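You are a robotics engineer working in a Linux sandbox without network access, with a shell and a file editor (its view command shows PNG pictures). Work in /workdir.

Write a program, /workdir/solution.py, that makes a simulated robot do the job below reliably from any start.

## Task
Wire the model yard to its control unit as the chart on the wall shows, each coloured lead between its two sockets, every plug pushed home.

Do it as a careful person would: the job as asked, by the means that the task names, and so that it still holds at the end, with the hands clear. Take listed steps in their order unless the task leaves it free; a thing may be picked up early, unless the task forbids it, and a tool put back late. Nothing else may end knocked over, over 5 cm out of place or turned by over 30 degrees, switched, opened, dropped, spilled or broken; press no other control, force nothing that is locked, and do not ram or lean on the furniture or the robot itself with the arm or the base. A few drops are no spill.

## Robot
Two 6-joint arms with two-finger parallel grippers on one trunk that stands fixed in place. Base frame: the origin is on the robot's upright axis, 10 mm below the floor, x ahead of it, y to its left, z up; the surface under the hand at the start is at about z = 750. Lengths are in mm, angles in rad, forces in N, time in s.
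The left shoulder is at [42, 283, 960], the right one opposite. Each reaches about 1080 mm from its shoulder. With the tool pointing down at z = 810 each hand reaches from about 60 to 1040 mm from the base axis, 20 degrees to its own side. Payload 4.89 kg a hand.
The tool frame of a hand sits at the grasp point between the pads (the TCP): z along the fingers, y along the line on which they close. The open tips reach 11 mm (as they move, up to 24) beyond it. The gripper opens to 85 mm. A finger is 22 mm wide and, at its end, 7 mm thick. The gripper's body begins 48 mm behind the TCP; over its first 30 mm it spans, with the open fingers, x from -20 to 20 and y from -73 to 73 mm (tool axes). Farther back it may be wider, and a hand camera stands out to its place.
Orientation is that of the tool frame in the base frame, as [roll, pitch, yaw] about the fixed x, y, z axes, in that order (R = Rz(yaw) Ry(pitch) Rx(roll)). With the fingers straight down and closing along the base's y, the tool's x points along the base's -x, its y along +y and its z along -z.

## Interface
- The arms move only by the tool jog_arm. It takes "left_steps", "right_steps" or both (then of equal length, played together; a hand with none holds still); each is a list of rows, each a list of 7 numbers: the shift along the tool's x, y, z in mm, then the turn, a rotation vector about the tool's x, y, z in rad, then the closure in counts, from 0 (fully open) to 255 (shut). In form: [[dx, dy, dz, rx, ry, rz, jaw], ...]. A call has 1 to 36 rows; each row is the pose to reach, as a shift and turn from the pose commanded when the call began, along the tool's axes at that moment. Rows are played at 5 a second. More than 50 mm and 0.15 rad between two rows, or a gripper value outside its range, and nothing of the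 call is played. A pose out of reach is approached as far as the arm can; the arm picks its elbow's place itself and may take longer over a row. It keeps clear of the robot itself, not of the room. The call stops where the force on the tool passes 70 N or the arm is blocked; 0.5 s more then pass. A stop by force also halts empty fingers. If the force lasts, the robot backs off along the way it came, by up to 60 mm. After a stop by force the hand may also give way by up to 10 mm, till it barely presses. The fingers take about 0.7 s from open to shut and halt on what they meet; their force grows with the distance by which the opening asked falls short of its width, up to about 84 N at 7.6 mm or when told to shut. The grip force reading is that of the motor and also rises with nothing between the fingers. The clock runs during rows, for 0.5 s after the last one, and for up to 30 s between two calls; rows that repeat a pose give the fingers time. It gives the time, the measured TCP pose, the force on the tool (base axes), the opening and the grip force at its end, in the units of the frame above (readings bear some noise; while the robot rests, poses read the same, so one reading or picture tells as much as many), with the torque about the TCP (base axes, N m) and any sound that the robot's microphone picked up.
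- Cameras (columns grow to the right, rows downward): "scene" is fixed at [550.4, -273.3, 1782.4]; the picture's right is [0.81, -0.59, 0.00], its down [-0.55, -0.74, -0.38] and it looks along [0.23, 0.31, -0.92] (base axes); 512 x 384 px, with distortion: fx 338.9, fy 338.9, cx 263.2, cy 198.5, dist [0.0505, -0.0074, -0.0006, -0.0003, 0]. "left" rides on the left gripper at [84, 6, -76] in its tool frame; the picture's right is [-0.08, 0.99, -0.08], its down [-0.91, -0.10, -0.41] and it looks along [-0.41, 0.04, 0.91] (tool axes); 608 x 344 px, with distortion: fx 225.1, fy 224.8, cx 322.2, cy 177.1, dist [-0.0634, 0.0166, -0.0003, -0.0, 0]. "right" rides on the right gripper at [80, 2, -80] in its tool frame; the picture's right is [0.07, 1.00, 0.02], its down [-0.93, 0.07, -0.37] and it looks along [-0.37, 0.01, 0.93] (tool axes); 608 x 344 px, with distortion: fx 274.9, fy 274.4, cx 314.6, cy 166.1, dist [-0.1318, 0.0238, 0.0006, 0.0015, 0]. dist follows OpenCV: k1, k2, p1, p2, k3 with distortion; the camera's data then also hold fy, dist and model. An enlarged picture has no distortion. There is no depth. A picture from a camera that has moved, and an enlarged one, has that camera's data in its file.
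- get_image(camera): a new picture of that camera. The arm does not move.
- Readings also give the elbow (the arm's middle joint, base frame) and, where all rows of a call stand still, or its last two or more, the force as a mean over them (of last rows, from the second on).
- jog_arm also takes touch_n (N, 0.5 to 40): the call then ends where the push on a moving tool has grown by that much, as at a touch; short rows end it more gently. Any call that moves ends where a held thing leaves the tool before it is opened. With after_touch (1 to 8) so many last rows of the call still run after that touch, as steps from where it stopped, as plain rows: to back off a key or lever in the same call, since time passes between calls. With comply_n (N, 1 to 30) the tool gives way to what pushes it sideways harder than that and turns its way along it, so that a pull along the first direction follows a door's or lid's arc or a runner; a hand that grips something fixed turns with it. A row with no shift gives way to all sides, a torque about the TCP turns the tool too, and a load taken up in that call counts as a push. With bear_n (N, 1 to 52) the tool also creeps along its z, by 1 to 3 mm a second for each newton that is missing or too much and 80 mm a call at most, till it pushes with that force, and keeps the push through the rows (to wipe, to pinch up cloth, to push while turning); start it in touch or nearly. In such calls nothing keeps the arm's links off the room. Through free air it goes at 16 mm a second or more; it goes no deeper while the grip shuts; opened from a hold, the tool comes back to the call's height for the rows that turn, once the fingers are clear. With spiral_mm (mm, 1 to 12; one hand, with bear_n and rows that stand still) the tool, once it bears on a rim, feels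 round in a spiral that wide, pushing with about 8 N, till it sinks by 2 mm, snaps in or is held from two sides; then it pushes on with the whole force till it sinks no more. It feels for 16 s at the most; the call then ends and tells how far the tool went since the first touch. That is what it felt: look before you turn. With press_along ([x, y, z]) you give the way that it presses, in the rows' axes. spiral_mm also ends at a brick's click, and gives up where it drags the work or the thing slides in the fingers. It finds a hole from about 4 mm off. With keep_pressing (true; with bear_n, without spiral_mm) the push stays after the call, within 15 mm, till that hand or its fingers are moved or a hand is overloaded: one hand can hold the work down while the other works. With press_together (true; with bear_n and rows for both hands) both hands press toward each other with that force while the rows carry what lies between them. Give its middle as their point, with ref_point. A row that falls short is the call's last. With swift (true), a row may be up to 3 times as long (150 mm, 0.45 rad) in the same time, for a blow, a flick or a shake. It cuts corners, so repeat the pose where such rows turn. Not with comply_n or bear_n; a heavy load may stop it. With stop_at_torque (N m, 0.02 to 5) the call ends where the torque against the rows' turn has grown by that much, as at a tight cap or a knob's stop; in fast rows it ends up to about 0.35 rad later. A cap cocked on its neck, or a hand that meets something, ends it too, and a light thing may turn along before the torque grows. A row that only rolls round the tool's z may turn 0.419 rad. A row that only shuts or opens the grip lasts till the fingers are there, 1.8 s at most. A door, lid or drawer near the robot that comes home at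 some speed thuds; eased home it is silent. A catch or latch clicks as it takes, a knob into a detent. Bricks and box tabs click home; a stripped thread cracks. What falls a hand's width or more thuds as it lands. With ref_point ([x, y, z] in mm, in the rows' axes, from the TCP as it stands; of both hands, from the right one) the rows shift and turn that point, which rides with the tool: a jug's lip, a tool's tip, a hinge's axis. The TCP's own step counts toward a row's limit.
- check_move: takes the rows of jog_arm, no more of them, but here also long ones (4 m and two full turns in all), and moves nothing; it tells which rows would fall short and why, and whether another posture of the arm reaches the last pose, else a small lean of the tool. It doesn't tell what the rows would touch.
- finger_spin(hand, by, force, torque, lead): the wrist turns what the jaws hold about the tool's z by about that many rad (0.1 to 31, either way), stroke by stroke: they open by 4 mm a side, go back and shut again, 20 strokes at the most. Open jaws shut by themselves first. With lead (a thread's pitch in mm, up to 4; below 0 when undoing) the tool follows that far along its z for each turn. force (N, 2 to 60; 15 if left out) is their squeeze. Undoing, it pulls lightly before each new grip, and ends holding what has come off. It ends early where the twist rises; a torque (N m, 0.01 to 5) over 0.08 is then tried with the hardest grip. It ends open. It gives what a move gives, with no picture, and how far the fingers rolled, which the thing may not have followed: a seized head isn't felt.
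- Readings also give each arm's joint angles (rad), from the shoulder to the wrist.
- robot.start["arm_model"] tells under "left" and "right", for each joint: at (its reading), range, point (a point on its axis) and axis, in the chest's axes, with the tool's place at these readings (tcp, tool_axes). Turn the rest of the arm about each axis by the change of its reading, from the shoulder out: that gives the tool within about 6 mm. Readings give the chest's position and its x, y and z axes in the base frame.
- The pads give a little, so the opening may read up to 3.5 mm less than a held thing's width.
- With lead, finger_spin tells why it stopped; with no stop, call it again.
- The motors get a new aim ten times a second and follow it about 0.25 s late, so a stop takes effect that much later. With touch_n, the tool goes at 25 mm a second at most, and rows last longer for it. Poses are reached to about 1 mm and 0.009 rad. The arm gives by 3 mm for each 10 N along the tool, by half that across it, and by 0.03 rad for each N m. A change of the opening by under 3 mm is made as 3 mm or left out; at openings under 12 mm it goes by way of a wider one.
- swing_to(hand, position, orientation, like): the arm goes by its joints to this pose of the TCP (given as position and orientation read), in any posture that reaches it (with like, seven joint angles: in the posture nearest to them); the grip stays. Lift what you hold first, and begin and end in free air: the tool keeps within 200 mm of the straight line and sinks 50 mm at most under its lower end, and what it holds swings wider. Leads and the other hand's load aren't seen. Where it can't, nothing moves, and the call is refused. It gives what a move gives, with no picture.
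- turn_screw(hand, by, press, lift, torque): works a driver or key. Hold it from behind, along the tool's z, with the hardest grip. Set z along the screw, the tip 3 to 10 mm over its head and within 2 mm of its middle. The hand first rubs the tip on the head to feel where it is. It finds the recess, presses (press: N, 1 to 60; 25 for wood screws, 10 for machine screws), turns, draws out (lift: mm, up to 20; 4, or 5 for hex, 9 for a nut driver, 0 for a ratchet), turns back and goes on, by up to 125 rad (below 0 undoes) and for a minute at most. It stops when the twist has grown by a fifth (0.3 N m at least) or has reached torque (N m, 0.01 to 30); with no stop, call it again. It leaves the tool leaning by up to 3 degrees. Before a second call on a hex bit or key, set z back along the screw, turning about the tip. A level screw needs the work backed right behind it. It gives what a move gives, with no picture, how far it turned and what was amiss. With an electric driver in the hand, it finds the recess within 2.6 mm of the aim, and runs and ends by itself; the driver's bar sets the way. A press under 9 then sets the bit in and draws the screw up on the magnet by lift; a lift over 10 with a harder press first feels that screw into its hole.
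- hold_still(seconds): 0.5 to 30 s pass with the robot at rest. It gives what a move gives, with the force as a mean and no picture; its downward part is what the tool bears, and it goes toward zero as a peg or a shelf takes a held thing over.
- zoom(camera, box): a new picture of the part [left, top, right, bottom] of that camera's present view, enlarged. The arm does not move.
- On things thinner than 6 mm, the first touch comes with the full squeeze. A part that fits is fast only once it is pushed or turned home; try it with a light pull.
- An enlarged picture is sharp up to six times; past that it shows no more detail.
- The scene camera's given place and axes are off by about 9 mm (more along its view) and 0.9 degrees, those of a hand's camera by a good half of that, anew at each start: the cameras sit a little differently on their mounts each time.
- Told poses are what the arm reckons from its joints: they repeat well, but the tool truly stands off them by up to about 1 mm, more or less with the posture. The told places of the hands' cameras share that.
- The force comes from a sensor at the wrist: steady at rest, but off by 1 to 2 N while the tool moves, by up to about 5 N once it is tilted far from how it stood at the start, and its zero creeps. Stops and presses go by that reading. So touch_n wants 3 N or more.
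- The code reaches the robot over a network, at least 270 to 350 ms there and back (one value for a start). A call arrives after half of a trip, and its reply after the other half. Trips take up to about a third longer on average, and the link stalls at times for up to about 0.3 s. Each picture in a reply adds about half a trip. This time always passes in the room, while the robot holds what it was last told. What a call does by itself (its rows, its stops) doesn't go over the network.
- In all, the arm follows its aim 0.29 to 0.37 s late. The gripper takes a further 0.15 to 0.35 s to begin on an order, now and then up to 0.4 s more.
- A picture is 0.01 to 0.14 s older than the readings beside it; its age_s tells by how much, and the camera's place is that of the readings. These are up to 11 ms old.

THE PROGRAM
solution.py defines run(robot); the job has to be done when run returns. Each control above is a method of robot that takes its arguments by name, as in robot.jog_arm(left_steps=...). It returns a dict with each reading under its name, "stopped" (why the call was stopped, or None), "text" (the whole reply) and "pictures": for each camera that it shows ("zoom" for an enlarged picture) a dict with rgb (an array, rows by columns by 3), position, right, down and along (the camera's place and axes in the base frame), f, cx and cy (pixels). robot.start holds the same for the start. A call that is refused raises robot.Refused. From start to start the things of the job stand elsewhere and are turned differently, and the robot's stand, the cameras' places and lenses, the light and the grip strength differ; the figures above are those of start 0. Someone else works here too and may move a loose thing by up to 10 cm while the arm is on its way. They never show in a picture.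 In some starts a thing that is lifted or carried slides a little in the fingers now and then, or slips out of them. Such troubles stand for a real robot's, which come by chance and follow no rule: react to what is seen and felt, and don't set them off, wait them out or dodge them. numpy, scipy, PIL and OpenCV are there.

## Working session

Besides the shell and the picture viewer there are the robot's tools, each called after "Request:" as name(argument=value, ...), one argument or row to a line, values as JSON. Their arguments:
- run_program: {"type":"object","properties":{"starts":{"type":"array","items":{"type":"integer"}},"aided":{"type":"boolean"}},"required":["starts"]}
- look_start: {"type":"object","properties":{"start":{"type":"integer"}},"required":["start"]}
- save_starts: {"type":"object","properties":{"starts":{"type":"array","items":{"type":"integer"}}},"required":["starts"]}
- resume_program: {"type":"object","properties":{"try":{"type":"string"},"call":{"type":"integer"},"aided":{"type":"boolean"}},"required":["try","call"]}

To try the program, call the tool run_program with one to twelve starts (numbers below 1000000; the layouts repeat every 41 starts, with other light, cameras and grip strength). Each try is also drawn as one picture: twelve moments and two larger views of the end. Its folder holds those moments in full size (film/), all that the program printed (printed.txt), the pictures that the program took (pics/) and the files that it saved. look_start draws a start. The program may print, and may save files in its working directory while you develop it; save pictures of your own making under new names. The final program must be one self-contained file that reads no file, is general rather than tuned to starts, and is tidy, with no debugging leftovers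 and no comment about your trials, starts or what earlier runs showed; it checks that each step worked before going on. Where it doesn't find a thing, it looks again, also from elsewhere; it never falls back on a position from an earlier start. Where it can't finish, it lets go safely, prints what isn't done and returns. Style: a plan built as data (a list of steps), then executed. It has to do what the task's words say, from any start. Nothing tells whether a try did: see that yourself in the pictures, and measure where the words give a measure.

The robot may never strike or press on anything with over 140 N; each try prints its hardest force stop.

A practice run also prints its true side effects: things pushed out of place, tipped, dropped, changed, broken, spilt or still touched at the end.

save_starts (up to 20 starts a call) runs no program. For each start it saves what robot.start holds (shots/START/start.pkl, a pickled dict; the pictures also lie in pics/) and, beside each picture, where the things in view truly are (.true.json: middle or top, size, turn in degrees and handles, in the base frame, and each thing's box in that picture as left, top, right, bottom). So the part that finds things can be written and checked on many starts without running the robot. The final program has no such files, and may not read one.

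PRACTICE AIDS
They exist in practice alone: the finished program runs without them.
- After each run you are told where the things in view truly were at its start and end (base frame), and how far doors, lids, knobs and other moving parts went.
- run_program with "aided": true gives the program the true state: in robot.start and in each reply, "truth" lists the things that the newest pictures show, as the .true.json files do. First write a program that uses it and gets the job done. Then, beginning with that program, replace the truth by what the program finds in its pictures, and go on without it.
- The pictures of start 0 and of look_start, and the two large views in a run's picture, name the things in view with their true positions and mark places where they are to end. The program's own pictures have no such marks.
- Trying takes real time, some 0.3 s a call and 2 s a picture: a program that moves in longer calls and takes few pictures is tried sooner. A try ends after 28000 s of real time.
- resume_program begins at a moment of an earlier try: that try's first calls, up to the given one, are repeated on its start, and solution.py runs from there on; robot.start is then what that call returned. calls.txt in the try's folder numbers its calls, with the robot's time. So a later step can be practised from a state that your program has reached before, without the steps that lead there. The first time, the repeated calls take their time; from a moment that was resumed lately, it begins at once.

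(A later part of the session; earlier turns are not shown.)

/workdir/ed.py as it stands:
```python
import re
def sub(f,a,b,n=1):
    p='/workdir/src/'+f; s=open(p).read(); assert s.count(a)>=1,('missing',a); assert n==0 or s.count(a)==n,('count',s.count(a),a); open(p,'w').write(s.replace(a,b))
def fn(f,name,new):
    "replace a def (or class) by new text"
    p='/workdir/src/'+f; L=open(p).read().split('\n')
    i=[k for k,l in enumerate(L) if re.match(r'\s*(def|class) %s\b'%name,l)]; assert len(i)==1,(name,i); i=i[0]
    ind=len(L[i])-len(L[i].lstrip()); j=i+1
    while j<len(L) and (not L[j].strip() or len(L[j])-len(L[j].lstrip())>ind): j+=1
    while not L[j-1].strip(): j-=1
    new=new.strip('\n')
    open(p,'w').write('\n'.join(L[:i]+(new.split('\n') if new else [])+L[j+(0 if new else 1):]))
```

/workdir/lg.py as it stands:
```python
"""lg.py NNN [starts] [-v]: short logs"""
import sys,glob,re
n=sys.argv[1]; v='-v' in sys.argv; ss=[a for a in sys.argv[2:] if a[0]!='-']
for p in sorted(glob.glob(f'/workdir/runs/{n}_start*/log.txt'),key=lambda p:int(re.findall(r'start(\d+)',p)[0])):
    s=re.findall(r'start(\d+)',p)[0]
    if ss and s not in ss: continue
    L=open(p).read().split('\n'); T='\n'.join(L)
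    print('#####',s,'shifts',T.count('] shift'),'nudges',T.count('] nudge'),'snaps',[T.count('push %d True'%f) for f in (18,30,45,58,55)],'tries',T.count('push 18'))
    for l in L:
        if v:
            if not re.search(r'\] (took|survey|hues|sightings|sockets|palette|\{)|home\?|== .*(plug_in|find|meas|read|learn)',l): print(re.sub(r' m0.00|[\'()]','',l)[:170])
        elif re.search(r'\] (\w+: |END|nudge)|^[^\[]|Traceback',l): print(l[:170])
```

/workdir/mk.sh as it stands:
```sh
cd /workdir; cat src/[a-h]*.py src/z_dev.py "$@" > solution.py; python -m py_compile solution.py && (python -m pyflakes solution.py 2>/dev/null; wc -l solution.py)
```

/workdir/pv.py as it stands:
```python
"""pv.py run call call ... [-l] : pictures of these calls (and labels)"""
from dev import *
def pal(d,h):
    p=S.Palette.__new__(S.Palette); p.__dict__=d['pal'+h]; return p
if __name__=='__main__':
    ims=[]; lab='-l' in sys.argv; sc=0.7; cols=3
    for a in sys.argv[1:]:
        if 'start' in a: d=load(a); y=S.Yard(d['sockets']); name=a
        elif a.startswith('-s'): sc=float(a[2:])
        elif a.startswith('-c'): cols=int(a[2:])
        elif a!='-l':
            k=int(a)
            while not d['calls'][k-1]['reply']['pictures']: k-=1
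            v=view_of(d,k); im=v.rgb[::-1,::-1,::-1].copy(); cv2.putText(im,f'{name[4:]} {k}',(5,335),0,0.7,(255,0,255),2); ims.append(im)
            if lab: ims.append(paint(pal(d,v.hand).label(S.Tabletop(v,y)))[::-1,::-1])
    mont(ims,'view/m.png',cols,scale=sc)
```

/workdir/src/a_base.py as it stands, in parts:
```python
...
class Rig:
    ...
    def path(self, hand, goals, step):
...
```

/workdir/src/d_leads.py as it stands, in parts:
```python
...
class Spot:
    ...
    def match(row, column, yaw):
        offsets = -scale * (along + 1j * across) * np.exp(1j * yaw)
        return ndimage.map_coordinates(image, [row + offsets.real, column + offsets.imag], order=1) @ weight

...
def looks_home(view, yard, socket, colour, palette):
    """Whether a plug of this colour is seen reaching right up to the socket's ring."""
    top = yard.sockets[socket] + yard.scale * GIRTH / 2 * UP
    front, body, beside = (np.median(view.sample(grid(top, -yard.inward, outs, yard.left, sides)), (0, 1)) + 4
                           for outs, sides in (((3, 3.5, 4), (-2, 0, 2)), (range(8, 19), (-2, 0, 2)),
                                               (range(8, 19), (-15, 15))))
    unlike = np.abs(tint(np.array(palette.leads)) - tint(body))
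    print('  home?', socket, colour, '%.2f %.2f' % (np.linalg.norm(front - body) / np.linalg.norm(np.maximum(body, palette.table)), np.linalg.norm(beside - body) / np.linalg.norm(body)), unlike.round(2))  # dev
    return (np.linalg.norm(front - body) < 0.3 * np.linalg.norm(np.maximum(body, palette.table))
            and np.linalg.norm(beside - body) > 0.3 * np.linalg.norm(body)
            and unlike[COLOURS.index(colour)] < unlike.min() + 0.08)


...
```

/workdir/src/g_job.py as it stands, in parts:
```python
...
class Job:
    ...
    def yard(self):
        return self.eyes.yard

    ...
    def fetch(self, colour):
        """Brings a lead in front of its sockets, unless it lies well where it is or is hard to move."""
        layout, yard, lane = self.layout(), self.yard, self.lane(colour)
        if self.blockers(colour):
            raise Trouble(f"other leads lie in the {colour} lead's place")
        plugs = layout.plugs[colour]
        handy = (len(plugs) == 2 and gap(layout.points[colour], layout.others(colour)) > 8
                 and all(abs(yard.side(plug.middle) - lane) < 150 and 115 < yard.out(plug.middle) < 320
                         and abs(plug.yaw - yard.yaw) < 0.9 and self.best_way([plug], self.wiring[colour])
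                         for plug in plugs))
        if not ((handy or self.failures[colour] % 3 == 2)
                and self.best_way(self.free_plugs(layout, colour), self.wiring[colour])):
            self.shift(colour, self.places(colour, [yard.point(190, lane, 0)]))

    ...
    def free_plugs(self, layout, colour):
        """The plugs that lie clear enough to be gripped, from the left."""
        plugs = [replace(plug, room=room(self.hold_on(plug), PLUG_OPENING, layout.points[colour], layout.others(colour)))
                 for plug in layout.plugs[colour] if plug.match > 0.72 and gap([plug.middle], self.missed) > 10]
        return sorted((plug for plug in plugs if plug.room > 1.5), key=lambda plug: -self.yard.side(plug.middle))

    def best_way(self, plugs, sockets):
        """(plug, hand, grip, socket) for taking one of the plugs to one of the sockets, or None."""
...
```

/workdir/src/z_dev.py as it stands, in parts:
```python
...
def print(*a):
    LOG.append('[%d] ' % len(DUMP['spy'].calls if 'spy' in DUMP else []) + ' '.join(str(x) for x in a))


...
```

Request:
run_program(
  starts=[12,21,53,62,54,41,43,52,58,56,61,64],
)

```text
start 12: the program ran to its end; ended at 1256 s after 559 calls; force stops 0; side effects: none; picture: runs/038_start12/film.png
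truly, at the start (base frame, mm): green lead middle [643.0, 119.0, 745.0]; green plug middle [752.0, 149.0, 748.0], turned -89.0 degrees; green plug middle [753.0, 93.0, 748.0], turned -89.0 degrees; red lead middle [731.0, -53.0, 746.0]; red plug middle [825.0, 12.0, 748.0], turned -69.0 degrees; red plug middle [842.0, -40.0, 748.0], turned -70.0 degrees; yellow lead middle [710.0, -91.0, 745.0]; yellow plug middle [824.0, -120.0, 748.0], turned -114.0 degrees; yellow plug middle [790.0, -162.0, 748.0], turned -117.0 degrees; blue lead middle [624.0, -274.0, 747.0]; blue plug middle [724.0, -234.0, 748.0], turned -84.0 degrees; blue plug middle [741.0, -292.0, 748.0], turned -93.0 degrees; orange lead middle [614.0, -294.0, 745.0]; orange plug middle [722.0, -335.0, 748.0], turned -119.0 degrees; orange plug middle [686.0, -376.0, 748.0], turned -124.0 degrees; white lead middle [643.0, -415.0, 744.0]
truly, at the end (base frame, mm): green lead middle [718.0, -303.0, 764.0]; green plug middle [833.0, -270.0, 785.0], turned -104.0 degrees; green plug middle [807.0, -388.0, 784.0], turned -104.0 degrees; red lead middle [803.0, -3.0, 764.0]; red plug middle [922.0, 80.0, 785.0], turned -103.0 degrees; red plug middle [867.0, -130.0, 785.0], turned -104.0 degrees; yellow lead middle [729.0, -304.0, 765.0]; yellow plug middle [844.0, -223.0, 785.0], turned -103.0 degrees; yellow plug middle [795.0, -434.0, 785.0], turned -105.0 degrees; blue lead middle [797.0, 9.0, 764.0]; blue plug middle [911.0, 34.0, 784.0], turned -104.0 degrees; blue plug middle [879.0, -83.0, 785.0], turned -102.0 degrees; orange lead middle [704.0, -376.0, 762.0]; orange plug middle [821.0, -317.0, 784.0], turned -104.0 degrees; orange plug middle [784.0, -481.0, 785.0], turned -104.0 degrees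; white lead middle [778.0, -81.0, 764.0]

start 21: the program ran to its end; ended at 1082 s after 512 calls; force stops 0; side effects: none; picture: runs/038_start21/film.png
truly, at the start (base frame, mm): green lead middle [597.0, 118.0, 743.0]; green plug middle [704.0, 151.0, 746.0], turned -87.0 degrees; green plug middle [707.0, 95.0, 746.0], turned -87.0 degrees; red lead middle [696.0, 70.0, 742.0]; red plug middle [812.0, 75.0, 746.0], turned -132.0 degrees; red plug middle [775.0, 33.0, 746.0], turned -132.0 degrees; yellow lead middle [662.0, -125.0, 744.0]; yellow plug middle [772.0, -84.0, 746.0], turned -81.0 degrees; yellow plug middle [766.0, -132.0, 746.0], turned -77.0 degrees; blue lead middle [615.0, -200.0, 744.0]; blue plug middle [716.0, -191.0, 746.0], turned -108.0 degrees; blue plug middle [726.0, -243.0, 746.0], turned -99.0 degrees; orange lead middle [535.0, -305.0, 744.0]; orange plug middle [639.0, -259.0, 746.0], turned -77.0 degrees; orange plug middle [647.0, -314.0, 746.0], turned -80.0 degrees; white lead middle [538.0, -380.0, 743.0]
truly, at the end (base frame, mm): green lead middle [693.0, -271.0, 761.0]; green plug middle [805.0, -231.0, 782.0], turned -100.0 degrees; green plug middle [788.0, -349.0, 782.0], turned -100.0 degrees; red lead middle [761.0, 15.0, 761.0]; red plug middle [872.0, 119.0, 782.0], turned -100.0 degrees; red plug middle [830.0, -91.0, 782.0], turned -101.0 degrees; yellow lead middle [702.0, -274.0, 762.0]; yellow plug middle [813.0, -185.0, 782.0], turned -100.0 degrees; yellow plug middle [779.0, -395.0, 782.0], turned -101.0 degrees; blue lead middle [748.0, 35.0, 761.0]; blue plug middle [864.0, 72.0, 782.0], turned -100.0 degrees; blue plug middle [838.0, -44.0, 782.0], turned -100.0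 degrees; orange lead middle [684.0, -344.0, 762.0]; orange plug middle [771.0, -442.0, 782.0], turned 79.0 degrees; orange plug middle [796.0, -278.0, 782.0], turned 80.0 degrees; white lead middle [738.0, -37.0, 762.0]

start 53: the program ran to its end; ended at 1212 s after 550 calls; force stops 0; side effects: none; picture: runs/038_start53/film.png
truly, at the start (base frame, mm): green lead middle [643.0, 119.0, 745.0]; green plug middle [752.0, 149.0, 748.0], turned -89.0 degrees; green plug middle [753.0, 93.0, 748.0], turned -89.0 degrees; red lead middle [731.0, -53.0, 746.0]; red plug middle [825.0, 12.0, 748.0], turned -69.0 degrees; red plug middle [842.0, -40.0, 748.0], turned -70.0 degrees; yellow lead middle [710.0, -91.0, 745.0]; yellow plug middle [824.0, -121.0, 748.0], turned -114.0 degrees; yellow plug middle [790.0, -162.0, 748.0], turned -117.0 degrees; blue lead middle [622.0, -270.0, 747.0]; blue plug middle [719.0, -231.0, 748.0], turned -87.0 degrees; blue plug middle [741.0, -290.0, 748.0], turned -95.0 degrees; orange lead middle [612.0, -293.0, 745.0]; orange plug middle [721.0, -335.0, 748.0], turned -118.0 degrees; orange plug middle [682.0, -373.0, 748.0], turned -123.0 degrees; white lead middle [643.0, -415.0, 744.0]
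truly, at the end (base frame, mm): green lead middle [717.0, -304.0, 765.0]; green plug middle [833.0, -270.0, 785.0], turned -104.0 degrees; green plug middle [807.0, -388.0, 784.0], turned -104.0 degrees; red lead middle [803.0, -3.0, 763.0]; red plug middle [922.0, 80.0, 785.0], turned -103.0 degrees; red plug middle [867.0, -130.0, 784.0], turned -104.0 degrees; yellow lead middle [727.0, -311.0, 766.0]; yellow plug middle [795.0, -435.0, 785.0], turned 76.0 degrees; yellow plug middle [844.0, -223.0, 785.0], turned 77.0 degrees; blue lead middle [792.0, -4.0, 764.0]; blue plug middle [910.0, 34.0, 784.0], turned -103.0 degrees; blue plug middle [879.0, -83.0, 785.0], turned -104.0 degrees; orange lead middle [705.0, -375.0, 762.0]; orange plug middle [821.0, -317.0, 785.0], turned -103.0 degrees; orange plug middle [784.0, -481.0, 785.0], turned -104.0 degrees; white lead middle [778.0, -79.0, 766.0]

start 62: the program ran to its end; ended at 1128 s after 529 calls; force stops 0; side effects: none; picture: runs/038_start62/film.png
truly, at the start (base frame, mm): green lead middle [597.0, 118.0, 743.0]; green plug middle [704.0, 151.0, 746.0], turned -87.0 degrees; green plug middle [707.0, 95.0, 746.0], turned -87.0 degrees; red lead middle [696.0, 70.0, 742.0]; red plug middle [812.0, 75.0, 746.0], turned -132.0 degrees; red plug middle [775.0, 33.0, 746.0], turned -132.0 degrees; yellow lead middle [665.0, -128.0, 744.0]; yellow plug middle [772.0, -84.0, 746.0], turned -81.0 degrees; yellow plug middle [773.0, -140.0, 746.0], turned -82.0 degrees; blue lead middle [617.0, -200.0, 744.0]; blue plug middle [723.0, -188.0, 746.0], turned -103.0 degrees; blue plug middle [726.0, -243.0, 746.0], turned -98.0 degrees; orange lead middle [535.0, -305.0,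 744.0]; orange plug middle [639.0, -259.0, 746.0], turned -77.0 degrees; orange plug middle [647.0, -314.0, 746.0], turned -81.0 degrees; white lead middle [538.0, -380.0, 743.0]
truly, at the end (base frame, mm): green lead middle [693.0, -271.0, 762.0]; green plug middle [805.0, -231.0, 782.0], turned -100.0 degrees; green plug middle [788.0, -349.0, 782.0], turned -100.0 degrees; red lead middle [761.0, 15.0, 761.0]; red plug middle [872.0, 119.0, 782.0], turned -100.0 degrees; red plug middle [830.0, -91.0, 782.0], turned -100.0 degrees; yellow lead middle [702.0, -275.0, 762.0]; yellow plug middle [812.0, -184.0, 782.0], turned -100.0 degrees; yellow plug middle [779.0, -396.0, 782.0], turned -101.0 degrees; blue lead middle [749.0, 35.0, 760.0]; blue plug middle [864.0, 72.0, 782.0], turned -100.0 degrees; blue plug middle [838.0, -44.0, 782.0], turned -100.0 degrees; orange lead middle [684.0, -343.0, 760.0]; orange plug middle [796.0, -278.0, 782.0], turned -100.0 degrees; orange plug middle [771.0, -442.0, 782.0], turned -101.0 degrees; white lead middle [739.0, -37.0, 762.0]

start 54: the program ran to its end; ended at 1067 s after 522 calls; force stops 0; side effects: none; picture: runs/038_start54/film.png
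truly, at the start (base frame, mm): green lead middle [528.0, 217.0, 748.0]; green plug middle [630.0, 266.0, 751.0], turned -79.0 degrees; green plug middle [641.0, 210.0, 751.0], turned -78.0 degrees; red lead middle [616.0, 167.0, 748.0]; red plug middle [728.0, 151.0, 751.0], turned -113.0 degrees; red plug middle [707.0, 99.0, 751.0], turned -113.0 degrees; yellow lead middle [552.0, -13.0, 748.0]; yellow plug middle [661.0, 51.0, 751.0], turned -65.0 degrees; yellow plug middle [653.0, -26.0, 751.0], turned -74.0 degrees; blue lead middle [609.0, -87.0, 748.0]; blue plug middle [715.0, -57.0, 751.0], turned -87.0 degrees; blue plug middle [721.0, -109.0, 751.0], turned -89.0 degrees; orange lead middle [570.0, -157.0, 748.0]; orange plug middle [682.0, -146.0, 751.0], turned -99.0 degrees; orange plug middle [673.0, -201.0, 751.0], turned -99.0 degrees; white lead middle [624.0, -302.0, 748.0]
truly, at the end (base frame, mm): green lead middle [644.0, -167.0, 766.0]; green plug middle [748.0, -108.0, 787.0], turned -90.0 degrees; green plug middle [751.0, -228.0, 787.0], turned -90.0 degrees; red lead middle [654.0, 143.0, 766.0]; red plug middle [750.0, 252.0, 787.0], turned -89.0 degrees; red plug middle [747.0, 36.0, 787.0], turned -90.0 degrees; yellow lead middle [655.0, -169.0, 767.0]; yellow plug middle [747.0, -60.0, 787.0], turned -89.0 degrees; yellow plug middle [751.0, -276.0, 787.0], turned -90.0 degrees; blue lead middle [644.0, 146.0, 765.0]; blue plug middle [750.0, 204.0, 787.0], turned -90.0 degrees; blue plug middle [747.0, 84.0, 787.0], turned -90.0 degrees; orange lead middle [649.0, -242.0, 765.0]; orange plug middle [748.0, -156.0, 787.0], turned -89.0 degrees; orange plug middle [752.0, -324.0, 787.0], turned -90.0 degrees; white lead middle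 [647.0, 73.0, 767.0]

start 41: the program ran to its end; ended at 1144 s after 528 calls; force stops 0; side effects: none; picture: runs/038_start41/film.png
truly, at the start (base frame, mm): green lead middle [583.0, 282.0, 752.0]; green plug middle [695.0, 267.0, 756.0], turned -112.0 degrees; green plug middle [675.0, 215.0, 756.0], turned -112.0 degrees; red lead middle [594.0, 66.0, 752.0]; red plug middle [692.0, 124.0, 756.0], turned -74.0 degrees; red plug middle [708.0, 71.0, 756.0], turned -74.0 degrees; yellow lead middle [633.0, -16.0, 752.0]; yellow plug middle [749.0, 35.0, 756.0], turned -71.0 degrees; yellow plug middle [734.0, -39.0, 756.0], turned -80.0 degrees; blue lead middle [710.0, -89.0, 752.0]; blue plug middle [821.0, -68.0, 756.0], turned -94.0 degrees; blue plug middle [818.0, -125.0, 756.0], turned -96.0 degrees; orange lead middle [650.0, -241.0, 752.0]; orange plug middle [751.0, -188.0, 756.0], turned -77.0 degrees; orange plug middle [764.0, -243.0, 756.0], turned -77.0 degrees; white lead middle [629.0, -368.0, 752.0]
truly, at the end (base frame, mm): green lead middle [771.0, -174.0, 772.0]; green plug middle [866.0, -98.0, 794.0], turned -82.0 degrees; green plug middle [884.0, -222.0, 794.0], turned -82.0 degrees; red lead middle [736.0, 148.0, 771.0]; red plug middle [812.0, 272.0, 793.0], turned -82.0 degrees; red plug middle [845.0, 50.0, 794.0], turned -82.0 degrees; yellow lead middle [783.0, -174.0, 774.0]; yellow plug middle [859.0, -49.0, 794.0], turned -81.0 degrees; yellow plug middle [892.0, -271.0, 794.0], turned -82.0 degrees; blue lead middle [724.0, 146.0, 771.0]; blue plug middle [819.0, 223.0, 794.0], turned -82.0 degrees; blue plug middle [837.0, 99.0, 794.0], turned -82.0 degrees; orange lead middle [786.0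, -249.0, 771.0]; orange plug middle [874.0, -148.0, 794.0], turned -81.0 degrees; orange plug middle [899.0, -321.0, 794.0], turned -82.0 degrees; white lead middle [739.0, 72.0, 774.0]

start 43: the program ran to its end; ended at 1124 s after 542 calls; force stops 0; side effects: none; picture: runs/038_start43/film.png
truly, at the start (base frame, mm): green lead middle [743.0, 218.0, 748.0]; green plug middle [841.0, 163.0, 752.0], turned -133.0 degrees; green plug middle [803.0, 122.0, 752.0], turned -133.0 degrees; red lead middle [660.0, 48.0, 749.0]; red plug middle [765.0, 6.0, 752.0], turned -126.0 degrees; red plug middle [732.0, -39.0, 752.0], turned -127.0 degrees; yellow lead middle [738.0, -55.0, 748.0]; yellow plug middle [841.0, -103.0, 752.0], turned -129.0 degrees; yellow plug middle [805.0, -146.0, 752.0], turned -129.0 degrees; blue lead middle [686.0, -278.0, 748.0]; blue plug middle [786.0, -225.0, 752.0], turned -77.0 degrees; blue plug middle [799.0, -280.0, 752.0], turned -77.0 degrees; orange lead middle [586.0, -314.0, 749.0]; orange plug middle [694.0, -284.0, 752.0], turned -85.0 degrees; orange plug middle [694.0, -321.0, 752.0], turned -79.0 degrees; white lead middle [592.0, -423.0, 764.0]
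truly, at the end (base frame, mm): green lead middle [714.0, -305.0, 768.0]; green plug middle [829.0, -270.0, 789.0], turned -103.0 degrees; green plug middle [803.0, -389.0, 789.0], turned -103.0 degrees; red lead middle [797.0, -2.0, 770.0]; red plug middle [915.0, 85.0, 789.0], turned -106.0 degrees; red plug middle [862.0, -127.0, 790.0], turned -49.0 degrees; yellow lead middle [724.0, -308.0, 768.0]; yellow plug middle [840.0, -223.0, 789.0], turned -103.0 degrees; yellow plug middle [792.0, -436.0, 789.0], turned -104.0 degrees; blue lead middle [787.0, 6.0, 769.0]; blue plug middle [904.0, 38.0, 789.0], turned -103.0 degrees; blue plug middle [873.0, -80.0, 789.0], turned -103.0 degrees; orange lead middle [701.0, -378.0, 767.0]; orange plug middle [818.0, -317.0, 789.0], turned -103.0 degrees; orange plug middle [780.0, -484.0, 789.0], turned -104.0 degrees; white lead middle [773.0, -67.0, 773.0]

start 52: the program ran to its end; ended at 1143 s after 529 calls; force stops 0; side effects: none; picture: runs/038_start52/film.png
truly, at the start (base frame, mm): green lead middle [683.0, 214.0, 735.0]; green plug middle [794.0, 190.0, 738.0], turned -116.0 degrees; green plug middle [769.0, 140.0, 738.0], turned -116.0 degrees; red lead middle [609.0, -20.0, 735.0]; red plug middle [704.0, 42.0, 738.0], turned -72.0 degrees; red plug middle [722.0, -11.0, 738.0], turned -72.0 degrees; yellow lead middle [591.0, -109.0, 735.0]; yellow plug middle [704.0, -76.0, 738.0], turned -84.0 degrees; yellow plug middle [697.0, -130.0, 738.0], turned -86.0 degrees; blue lead middle [612.0, -198.0, 735.0]; blue plug middle [725.0, -179.0, 738.0], turned -93.0 degrees; blue plug middle [718.0, -234.0, 738.0], turned -98.0 degrees; orange lead middle [652.0, -290.0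, 735.0]; orange plug middle [757.0, -334.0, 738.0], turned -127.0 degrees; orange plug middle [723.0, -379.0, 738.0], turned -127.0 degrees; white lead middle [497.0, -421.0, 735.0]
truly, at the end (base frame, mm): green lead middle [679.0, -275.0, 754.0]; green plug middle [794.0, -235.0, 776.0], turned -101.0 degrees; green plug middle [770.0, -357.0, 776.0], turned -101.0 degrees; red lead middle [752.0, 40.0, 754.0]; red plug middle [865.0, 131.0, 776.0], turned -101.0 degrees; red plug middle [822.0, -88.0, 776.0], turned -101.0 degrees; yellow lead middle [690.0, -279.0, 756.0]; yellow plug middle [803.0, -186.0, 776.0], turned -100.0 degrees; yellow plug middle [761.0, -406.0, 776.0], turned -101.0 degrees; blue lead middle [740.0, 43.0, 753.0]; blue plug middle [855.0, 83.0, 776.0], turned -101.0 degrees; blue plug middle [831.0, -39.0, 776.0], turned -101.0 degrees; orange lead middle [669.0, -350.0, 753.0]; orange plug middle [784.0, -284.0, 776.0], turned -101.0 degrees; orange plug middle [752.0, -455.0, 776.0], turned -101.0 degrees; white lead middle [730.0, -32.0, 756.0]

start 58: the program ran to its end; ended at 1397 s after 626 calls; force stops 0; side effects: none; picture: runs/038_start58/film.png
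truly, at the start (base frame, mm): green lead middle [649.0, 313.0, 741.0]; green plug middle [757.0, 347.0, 744.0], turned -87.0 degrees; green plug middle [760.0, 291.0, 744.0], turned -87.0 degrees; red lead middle [615.0, 126.0, 742.0]; red plug middle [726.0, 152.0, 744.0], turned -94.0 degrees; red plug middle [722.0, 84.0, 744.0], turned -95.0 degrees; yellow lead middle [705.0, 94.0, 741.0]; yellow plug middle [795.0, 158.0, 744.0], turned -72.0 degrees; yellow plug middle [820.0, 106.0, 744.0], turned -69.0 degrees; blue lead middle [713.0, -99.0, 741.0]; blue plug middle [809.0, -41.0, 744.0], turned -71.0 degrees; blue plug middle [827.0, -94.0, 744.0], turned -71.0 degrees; orange lead middle [739.0, -175.0, 742.0]; orange plug middle [851.0, -158.0, 744.0], turned -95.0 degrees; orange plug middle [844.0, -213.0, 744.0], turned -98.0 degrees; white lead middle [764.0, -303.0, 741.0]
truly, at the end (base frame, mm): green lead middle [815.0, -154.0, 778.0]; green plug middle [887.0, -65.0, 782.0], turned -79.0 degrees; green plug middle [910.0, -185.0, 782.0], turned 3.0 degrees; red lead middle [770.0, 203.0, 777.0]; red plug middle [822.0, 299.0, 782.0], turned 100.0 degrees; red plug middle [860.0, 81.0, 782.0], turned 99.0 degrees; yellow lead middle [807.0, -145.0, 762.0]; yellow plug middle [878.0, -16.0, 782.0], turned -79.0 degrees; yellow plug middle [919.0, -233.0, 782.0], turned -81.0 degrees; blue lead middle [739.0, 174.0, 755.0]; blue plug middle [831.0, 250.0, 782.0], turned -80.0 degrees; blue plug middle [852.0, 129.0, 782.0], turned -80.0 degrees; orange lead middle [815.0, -224.0, 758.0]; orange plug middle [896.0, -113.0, 782.0], turned -79.0 degrees; orange plug middle [927.0, -282.0, 782.0], turned -80.0 degrees; white lead middle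 [755.0, 98.0, 759.0]

start 56: the program ran to its end; ended at 1121 s after 521 calls; force stops 0; side effects: none; picture: runs/038_start56/film.png
truly, at the start (base frame, mm): green lead middle [609.0, 182.0, 750.0]; green plug middle [717.0, 211.0, 753.0], turned -90.0 degrees; green plug middle [717.0, 155.0, 753.0], turned -90.0 degrees; red lead middle [612.0, 86.0, 750.0]; red plug middle [724.0, 82.0, 753.0], turned -106.0 degrees; red plug middle [709.0, 28.0, 753.0], turned -106.0 degrees; yellow lead middle [654.0, -88.0, 750.0]; yellow plug middle [760.0, -51.0, 753.0], turned -85.0 degrees; yellow plug middle [765.0, -107.0, 753.0], turned -86.0 degrees; blue lead middle [601.0, -180.0, 750.0]; blue plug middle [709.0, -146.0, 753.0], turned -87.0 degrees; blue plug middle [711.0, -202.0, 753.0], turned -87.0 degrees; orange lead middle [559.0, -291.0, 750.0]; orange plug middle [668.0, -262.0, 753.0], turned -90.0 degrees; orange plug middle [668.0, -318.0, 753.0], turned -90.0 degrees; white lead middle [634.0, -388.0, 750.0]
truly, at the end (base frame, mm): green lead middle [690.0, -238.0, 768.0]; green plug middle [800.0, -194.0, 789.0], turned -98.0 degrees; green plug middle [788.0, -311.0, 789.0], turned -98.0 degrees; red lead middle [744.0, 66.0, 768.0]; red plug middle [855.0, 156.0, 789.0], turned -98.0 degrees; red plug middle [820.0, -53.0, 789.0], turned -99.0 degrees; yellow lead middle [700.0, -241.0, 769.0]; yellow plug middle [807.0, -147.0, 789.0], turned -98.0 degrees; yellow plug middle [781.0, -358.0, 789.0], turned -99.0 degrees; blue lead middle [734.0, 66.0, 767.0]; blue plug middle [848.0, 109.0, 789.0], turned -98.0 degrees; blue plug middle [827.0, -7.0, 789.0], turned -98.0 degrees; orange lead middle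 [683.0, -309.0, 768.0]; orange plug middle [792.0, -240.0, 789.0], turned -98.0 degrees; orange plug middle [775.0, -404.0, 789.0], turned -99.0 degrees; white lead middle [727.0, -1.0, 771.0]

start 61: the program ran to its end; ended at 1166 s after 526 calls; force stops 0; side effects: none; picture: runs/038_start61/film.png
truly, at the start (base frame, mm): green lead middle [604.0, 257.0, 752.0]; green plug middle [717.0, 263.0, 755.0], turned -102.0 degrees; green plug middle [706.0, 208.0, 755.0], turned -102.0 degrees; red lead middle [647.0, 126.0, 752.0]; red plug middle [756.0, 159.0, 755.0], turned -88.0 degrees; red plug middle [758.0, 103.0, 755.0], turned -88.0 degrees; yellow lead middle [574.0, 47.0, 752.0]; yellow plug middle [685.0, 26.0, 755.0], turned -115.0 degrees; yellow plug middle [662.0, -25.0, 755.0], turned -115.0 degrees; blue lead middle [674.0, -74.0, 752.0]; blue plug middle [786.0, -92.0, 755.0], turned -114.0 degrees; blue plug middle [764.0, -143.0, 755.0], turned -114.0 degrees; orange lead middle [653.0, -223.0, 753.0]; orange plug middle [765.0, -209.0, 755.0], turned -98.0 degrees; orange plug middle [757.0, -265.0, 755.0], turned -98.0 degrees; white lead middle [567.0, -231.0, 752.0]
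truly, at the end (base frame, mm): green lead middle [697.0, -172.0, 771.0]; green plug middle [796.0, -103.0, 793.0], turned -86.0 degrees; green plug middle [807.0, -225.0, 792.0], turned -86.0 degrees; red lead middle [685.0, 147.0, 770.0]; red plug middle [771.0, 263.0, 793.0], turned -86.0 degrees; red plug middle [785.0, 43.0, 793.0], turned -86.0 degrees; yellow lead middle [708.0, -172.0, 772.0]; yellow plug middle [793.0, -55.0, 793.0], turned -85.0 degrees; yellow plug middle [811.0, -274.0, 793.0], turned -86.0 degrees; blue lead middle [674.0, 147.0, 770.0]; blue plug middle [775.0, 214.0, 793.0], turned -86.0 degrees; blue plug middle [782.0, 92.0, 793.0], turned -86.0 degrees; orange lead middle [707.0, -246.0, 770.0]; orange plug middle [800.0, -152.0, 793.0], turned -85.0 degrees; orange plug middle [814.0, -323.0, 793.0], turned -86.0 degrees; white lead middle [683.0, 73.0, 772.0]

start 64: the program ran to its end; ended at 1206 s after 571 calls; force stops 0; side effects: none; picture: runs/038_start64/film.png
truly, at the start (base frame, mm): green lead middle [759.0, 189.0, 747.0]; green plug middle [872.0, 178.0, 751.0], turned -110.0 degrees; green plug middle [853.0, 126.0, 751.0], turned -110.0 degrees; red lead middle [689.0, 43.0, 748.0]; red plug middle [802.0, 83.0, 751.0], turned -83.0 degrees; red plug middle [793.0, 29.0, 751.0], turned -79.0 degrees; yellow lead middle [707.0, -18.0, 748.0]; yellow plug middle [821.0, -18.0, 751.0], turned -100.0 degrees; yellow plug middle [807.0, -70.0, 751.0], turned -106.0 degrees; blue lead middle [724.0, -143.0, 747.0]; blue plug middle [837.0, -157.0, 751.0], turned -111.0 degrees; blue plug middle [816.0, -209.0, 751.0], turned -111.0 degrees; orange lead middle [657.0, -209.0, 747.0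]; orange plug middle [763.0, -249.0, 751.0], turned -125.0 degrees; orange plug middle [730.0, -295.0, 751.0], turned -125.0 degrees; white lead middle [632.0, -446.0, 747.0]
truly, at the end (base frame, mm): green lead middle [744.0, -238.0, 767.0]; green plug middle [856.0, -192.0, 788.0], turned -98.0 degrees; green plug middle [840.0, -315.0, 788.0], turned -98.0 degrees; red lead middle [800.0, 78.0, 766.0]; red plug middle [909.0, 175.0, 788.0], turned -98.0 degrees; red plug middle [877.0, -45.0, 788.0], turned -98.0 degrees; yellow lead middle [755.0, -241.0, 768.0]; yellow plug middle [863.0, -144.0, 788.0], turned -97.0 degrees; yellow plug middle [833.0, -363.0, 788.0], turned -98.0 degrees; blue lead middle [789.0, 80.0, 765.0]; blue plug middle [901.0, 126.0, 788.0], turned -97.0 degrees; blue plug middle [884.0, 3.0, 788.0], turned -98.0 degrees; orange lead middle [738.0, -313.0, 766.0]; orange plug middle [849.0, -241.0, 788.0], turned -98.0 degrees; orange plug middle [827.0, -413.0, 788.0], turned -98.0 degrees; white lead middle [782.0, 6.0, 767.0]
```

```bash
cd /workdir; python lg.py 038
```

```text
##### 12 shifts 10 nudges 0 snaps [0, 0, 8, 4, 0] tries 12
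[559] END 1256.3 12 True Counter({None: 547, 'snap': 12})
##### 21 shifts 9 nudges 0 snaps [6, 6, 0, 0, 0] tries 12
[512] END 1081.9 12 True Counter({None: 500, 'snap': 12})
##### 41 shifts 8 nudges 0 snaps [0, 1, 11, 0, 0] tries 12
[528] END 1144.3 12 True Counter({None: 516, 'snap': 12})
##### 43 shifts 7 nudges 0 snaps [11, 1, 0, 0, 0] tries 15
[542] END 1124.3 12 True Counter({None: 530, 'snap': 12})
##### 52 shifts 8 nudges 0 snaps [0, 0, 7, 5, 0] tries 12
[529] END 1142.7 12 True Counter({None: 517, 'snap': 12})
##### 53 shifts 10 nudges 0 snaps [0, 2, 9, 1, 0] tries 12
[550] END 1211.9 12 True Counter({None: 538, 'snap': 12})
##### 54 shifts 9 nudges 0 snaps [2, 8, 2, 0, 0] tries 12
[522] END 1066.4 12 True Counter({None: 510, 'snap': 12})
##### 56 shifts 8 nudges 0 snaps [0, 4, 8, 0, 0] tries 12
[521] END 1121.0 12 True Counter({None: 509, 'snap': 12})
##### 58 shifts 11 nudges 2 snaps [10, 2, 0, 0, 0] tries 12
[119] plug_in: no red plug lies free
[135] plug_in: no red plug lies free
[151] plug_in: no red plug lies free
[443] nudge white left o143 s96 a40 m0.00 [-51.962 -30.      0.   ]
[517] nudge green left o184 s49 a-81 m0.00 [-35.   0.   0.]
[576] plug_in: the fingers came down on something
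[626] END 1396.5 12 True Counter({None: 614, 'snap': 12})
##### 61 shifts 9 nudges 0 snaps [0, 0, 10, 2, 0] tries 12
[526] END 1165.6 12 True Counter({None: 514, 'snap': 12})
##### 62 shifts 8 nudges 0 snaps [3, 9, 0, 0, 0] tries 13
[529] END 1128.0 12 True Counter({None: 517, 'snap': 12})
##### 64 shifts 10 nudges 0 snaps [0, 6, 6, 0, 0] tries 13
[571] END 1205.4 12 True Counter({None: 559, 'snap': 12})
```

```bash
cd /workdir && python lg.py 038 58 -v | grep -v -E "push|touch short|relaxed|== .* layout" | cut -c1-150 | awk -F'[][]' '($2>90 && $2<160) || ($2>395 && $2<600)'; grep "home? 4" runs/038_start43/log.txt; python t_sv.py 038_start58 110 130 -s0.55; python pv.py 038_start58 119 443 517 572 038_start43 536 038_start58 624 -c3 -s0.66; python - <<'EOF'
import cv2, numpy as np
a,b=cv2.imread('view/s.png'),cv2.imread('view/m.png'); w=max(a.shape[1],b.shape[1])
cv2.imwrite('view/m.png',np.vstack([np.pad(x,((0,0),(0,w-x.shape[1]),(0,0))) for x in (a,b)]))
EOF
```

```text
[103] == 218s fetch red
[115] scan red 130 174 [o132 s170 a-6 m0.66, -7, o131 s180 a-10 m0.66, -7]
[117] scan red 132 176 [o133 s169 a-6 m0.71, -7, o131 s180 a-10 m0.69, -7]
[119] scan red 130 174 [o132 s170 a-5 m0.67, -7, o131 s180 a-10 m0.67, -7]
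[119] plug_in: no red plug lies free
[128] PLAN [fetch red, set_aside blue, set_aside white, fetch orange, fetch yellow, fetch blue, fetch white, fetch green, inspect]
[128] == 254s fetch red
[131] scan red 130 174 [o133 s170 a-5 m0.68, -7, o131 s181 a-9 m0.65, -7]
[133] scan red 130 174 [o132 s169 a-5 m0.68, -7, o131 s180 a-9 m0.66, -7]
[135] scan red 130 174 [o132 s169 a-5 m0.68, -7, o131 s180 a-9 m0.66, -7]
[135] plug_in: no red plug lies free
[144] PLAN [fetch red, set_aside blue, set_aside white, fetch orange, fetch yellow, fetch blue, fetch white, fetch green, inspect]
[144] == 280s fetch red
[147] scan red 134 176 [o131 s180 a-9 m0.70, -7, o133 s169 a-7 m0.69, -7]
[149] scan red 130 174 [o132 s170 a-5 m0.67, -7, o131 s180 a-9 m0.64, -7]
[151] scan red 130 174 [o133 s170 a-5 m0.67, -7, o131 s180 a-9 m0.64, -7]
[151] plug_in: no red plug lies free
[402] == 880s fetch white
[414] shift white right o463 s-269 a90 off 8 open 15 -> o150 s60 a-17
[428] scan white 150 60 [o159 s17 a-20 m0.94, 50, o135 s103 a-17 m0.88, 20]
[428] plug white left 5 pitch 0.00
[443] scan white 124 97 [o105 s127 a39 m0.83, -7]
[443] nudge white left o143 s96 a40 [-51.962 -30.      0.   ]
[456] scan white 162 107 [o177 s122 a71 m0.86, 21]
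[456] plug white left 2 pitch 0.00
[472] == 1043s fetch green
[484] shift green left o449 s342 a91 off 6 open 15 -> o300 s210 a0
[499] scan green 300 210 [o303 s152 a-4 m0.93, 27, o292 s203 a-12 m0.92, 27]
[499] plug green right 7 pitch 0.00
[517] scan green 192 69 [o185 s97 a88 m0.92, 0]
[517] nudge green left o184 s49 a-81 [-35.   0.   0.]
[531] scan green 219 104 [o221 s93 a111 m0.97, 25]
[531] plug green right 9 pitch 0.00
[546] == 1218s fetch red
[558] shift red left o490 s-36 a134 off 7 open 15 -> o300 s180 a0
[571] scan red 300 180 [o296 s134 a-2 m0.94, 3, o302 s163 a-19 m0.93, 3]
[571] plug red left 4 pitch 0.00
[576] plug_in: the fingers came down on something
[586] PLAN [fetch red, inspect]
[586] == 1302s fetch red
[589] scan red 300 148 [o302 s163 a-19 m0.93, 4, o296 s134 a-2 m0.93, 3]
[589] plug red left 4 pitch 0.00
[494]   home? 4 red 0.07 0.79 [0.05 0.24 0.41 0.87 0.9  0.59]
```

View /workdir/view/m.png

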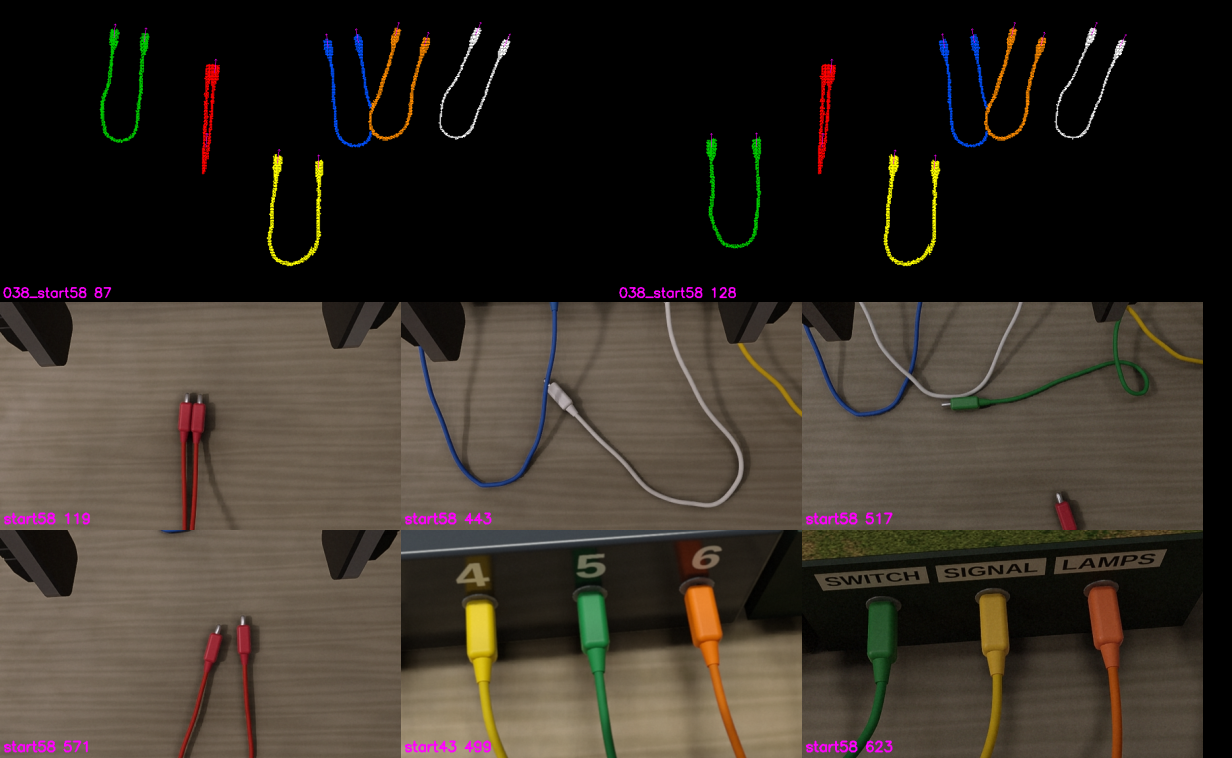

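```bash
cd /workdir && cat > /tmp/e7.py <<'EOF'
import sys; sys.path.insert(0,'/workdir')
from ed import *
sub('g_job.py','''                         and abs(plug.yaw - yard.yaw) < 0.9 and self.best_way([plug], self.wiring[colour])
                         for plug in plugs))
        if not ((handy or self.failures[colour] % 3 == 2)
                and self.best_way(self.free_plugs(layout, colour), self.wiring[colour])):
''','''                         and abs(plug.yaw - yard.yaw) < 0.9 and plug.match > 0.8
                         and self.best_way([plug], self.wiring[colour]) for plug in plugs))
        may_stay = (handy, False, True)[self.failures[colour] % 3]
        if not (may_stay and self.best_way(self.free_plugs(layout, colour), self.wiring[colour])):
''')
EOF
python /tmp/e7.py; python - <<'EOF'
import glob,re,numpy as np
C=("red", "orange", "yellow", "green", "blue", "white")
n=0; A=[]
for p in sorted(glob.glob('runs/01[79]_*/log.txt')+glob.glob('runs/038_*/log.txt')):
    for l in open(p):
        m=re.match(r'\[(\d+)\]   home\? (\d+) (\w+) (\S+) (\S+) \[(.*)\]',l)
        if m:
            u=np.array(m[6].split(),float); a,b=float(m[4]),float(m[5]); c=u[C.index(m[3])]-u.min(); A.append((a,b,c))
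            if a>=0.3 or b<=0.3 or c>=0.08: print(p[5:-8],l.strip())
A=np.array(A); print(len(A), np.percentile(A,[1,5,50,95,99],axis=0))
EOF
python pv.py 038_start43 492 494 497 -c3 -s0.7
```

```text
017_start1 [490]   home? 7 green 0.30 0.70 [0.78 0.6  0.45 0.1  0.42 0.26]
017_start2 [631]   home? 1 blue 0.31 0.88 [0.85 0.79 0.72 0.49 0.08 0.31]
017_start3 [546]   home? 3 blue 0.35 0.79 [0.79 0.76 0.69 0.52 0.01 0.33]
017_start3 [549]   home? 9 green 0.35 0.79 [0.73 0.6  0.44 0.12 0.42 0.26]
017_start3 [551]   home? 7 green 0.43 0.74 [0.74 0.61 0.45 0.12 0.42 0.26]
017_start4 [548]   home? 7 green 0.32 0.76 [0.82 0.69 0.51 0.12 0.51 0.3 ]
017_start48 [511]   home? 0 red 0.31 0.84 [0.13 0.23 0.38 0.72 0.77 0.47]
017_start48 [516]   home? 9 green 0.42 0.82 [0.73 0.64 0.48 0.1  0.45 0.28]
017_start48 [518]   home? 7 green 0.30 0.75 [0.74 0.65 0.48 0.1  0.46 0.29]
017_start6 [516]   home? 9 green 0.42 0.82 [0.77 0.57 0.44 0.16 0.45 0.26]
017_start6 [516]   home? 10 yellow 0.31 0.88 [0.43 0.18 0.02 0.46 0.74 0.38]
017_start6 [518]   home? 7 green 0.37 0.73 [0.79 0.59 0.45 0.14 0.47 0.28]
017_start9 [553]   home? 9 green 0.48 0.85 [0.76 0.61 0.45 0.09 0.51 0.31]
019_start15 [473]   home? 0 red 0.36 0.85 [0.1  0.18 0.35 0.73 0.82 0.47]
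019_start17 [523]   home? 0 red 0.31 0.85 [0.09 0.22 0.41 0.79 0.81 0.49]
019_start18 [484]   home? 9 green 0.34 0.82 [0.71 0.58 0.44 0.07 0.4  0.25]
019_start20 [511]   home? 6 yellow 0.42 0.84 [0.39 0.21 0.06 0.43 0.7  0.36]
019_start20 [511]   home? 7 green 0.37 0.74 [0.74 0.59 0.46 0.18 0.43 0.26]
019_start20 [511]   home? 8 orange 0.38 0.82 [0.2  0.03 0.17 0.62 0.77 0.44]
038_start43 [492]   home? 1 blue 0.39 0.89 [0.94 0.88 0.81 0.59 0.02 0.35]
038_start43 [492]   home? 2 white 0.42 0.92 [0.62 0.52 0.45 0.42 0.39 0.02]
038_start43 [499]   home? 8 orange 0.37 0.83 [0.17 0.01 0.19 0.61 0.79 0.49]
038_start53 [544]   home? 5 white 0.30 0.87 [0.52 0.48 0.42 0.39 0.43 0.02]
038_start62 [508]   home? 4 red 0.38 0.78 [0.13 0.23 0.38 0.74 0.79 0.48]
038_start64 [549]   home? 3 blue 0.32 0.83 [0.91 0.88 0.8  0.57 0.03 0.37]
406 [[0.04   0.72   0.    ]
 [0.05   0.74   0.    ]
 [0.14   0.85   0.    ]
 [0.31   0.9075 0.    ]
 [0.42   0.9195 0.    ]]
```

View /workdir/view/m.png

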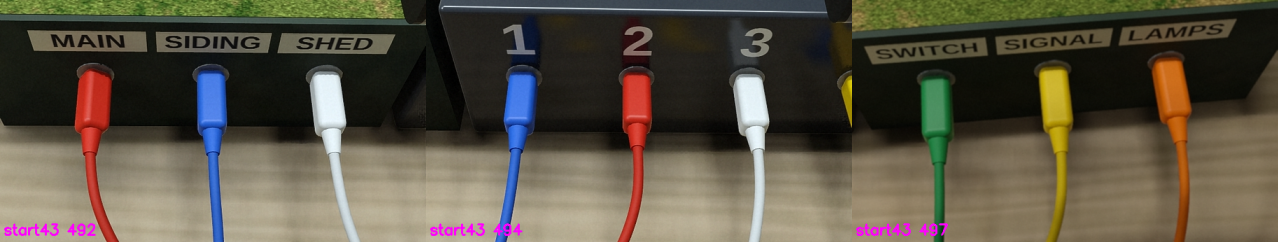

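```bash
cd /workdir && sed -i 's/((3, 3.5, 4), (-2, 0, 2))/((3.8, 4.3, 4.8), (-2, 0, 2))/' src/d_leads.py && ls runs/038_start43/film && grep -A22 "home? 8" runs/038_start43/log.txt | cut -c1-130 | tail -22; python - <<'EOF'
import cv2,glob
im=cv2.imread('runs/038_start43/film.png'); print(im.shape); h=im.shape[0]
cv2.imwrite('view/m.png',im[int(h*0.55):])
EOF
```

```text
00_0s.png
01_38s.png
02_77s.png
03_117s.png
04_171s.png
05_247s.png
06_391s.png
07_538s.png
08_703s.png
09_822s.png
10_963s.png
11_1124s.png
[499]   home? 8 orange 0.37 0.83 [0.17 0.01 0.19 0.61 0.79 0.49]
[505] took left [-0.109 -0.122  0.597  0.005  0.002 -0.004] 11.7 [-0.4 -0.1  0.5]
[506]   touch short -0.0 [ 0.3 -0.3  0.4]
[507]   push 18 False short -0.4 side -0.1 up 0.6 pitch -0.02 [-17.9   2.4   4.1] 11.7
[508]   push 30 False short -0.5 side -0.1 up 0.4 pitch -0.03 [-29.4   3.4   7. ] 11.7
[509]   push 45 False short -0.5 side -0.2 up 0.4 pitch -0.04 [-43.    5.1   7.7] 11.7
[510]   relaxed [-6.9  0.7  2.7] [0.13, 0.05, -0.02]
[518] took left [-0.148  0.027  0.197  0.003 -0.     0.   ] 11.7 [-0.4 -0.5  0.1]
[519]   touch short 0.2 [-0.4 -0.2  0.1]
[520]   push 18 False short -0.0 side -0.0 up 0.1 pitch -0.02 [-16.2   2.3   1.4] 11.7
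[521]   push 30 False short -0.0 side -0.2 up 0.1 pitch -0.03 [-28.5   3.2   5.8] 11.7
[522]   push 45 False short -0.1 side -0.1 up -0.0 pitch -0.04 [-45.3   4.2   7.2] 11.7
[523]   relaxed [-5.5  0.6  1.6] [0.12, 0.11, 0.0]
[532] took right [-0.589  0.235  0.44   0.001  0.002 -0.004] 12.1 [-0.7  1.3 -0.5]
[533]   touch short -0.3 [ 0.3  1.1 -0.4]
[534]   push 18 False short -0.7 side -0.0 up 0.6 pitch -0.00 [-11.    0.1   1.4] 11.7
[535]   push 30 False short -0.9 side 0.0 up 0.4 pitch -0.03 [-29.   -2.2   7.2] 11.7
[536]   push 45 False short -0.9 side 0.1 up 0.3 pitch -0.04 [-40.   -3.3   9.9] 11.7
[537]   relaxed [-4.  -0.9  2.1] [-0.19, -0.06, 0.01]
[541] == 1120s withdraw
[542] END 1124.3 12 True Counter({None: 530, 'snap': 12})
(1000, 1280, 3)
```

View /workdir/view/m.png

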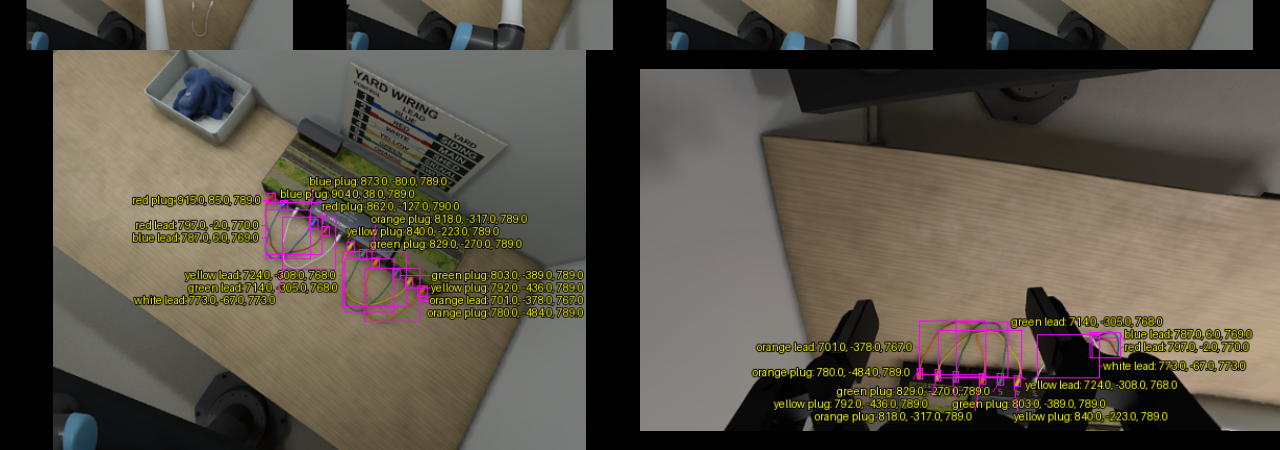

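```bash
cd /workdir && sh mk.sh
```

```text
1385 solution.py
```

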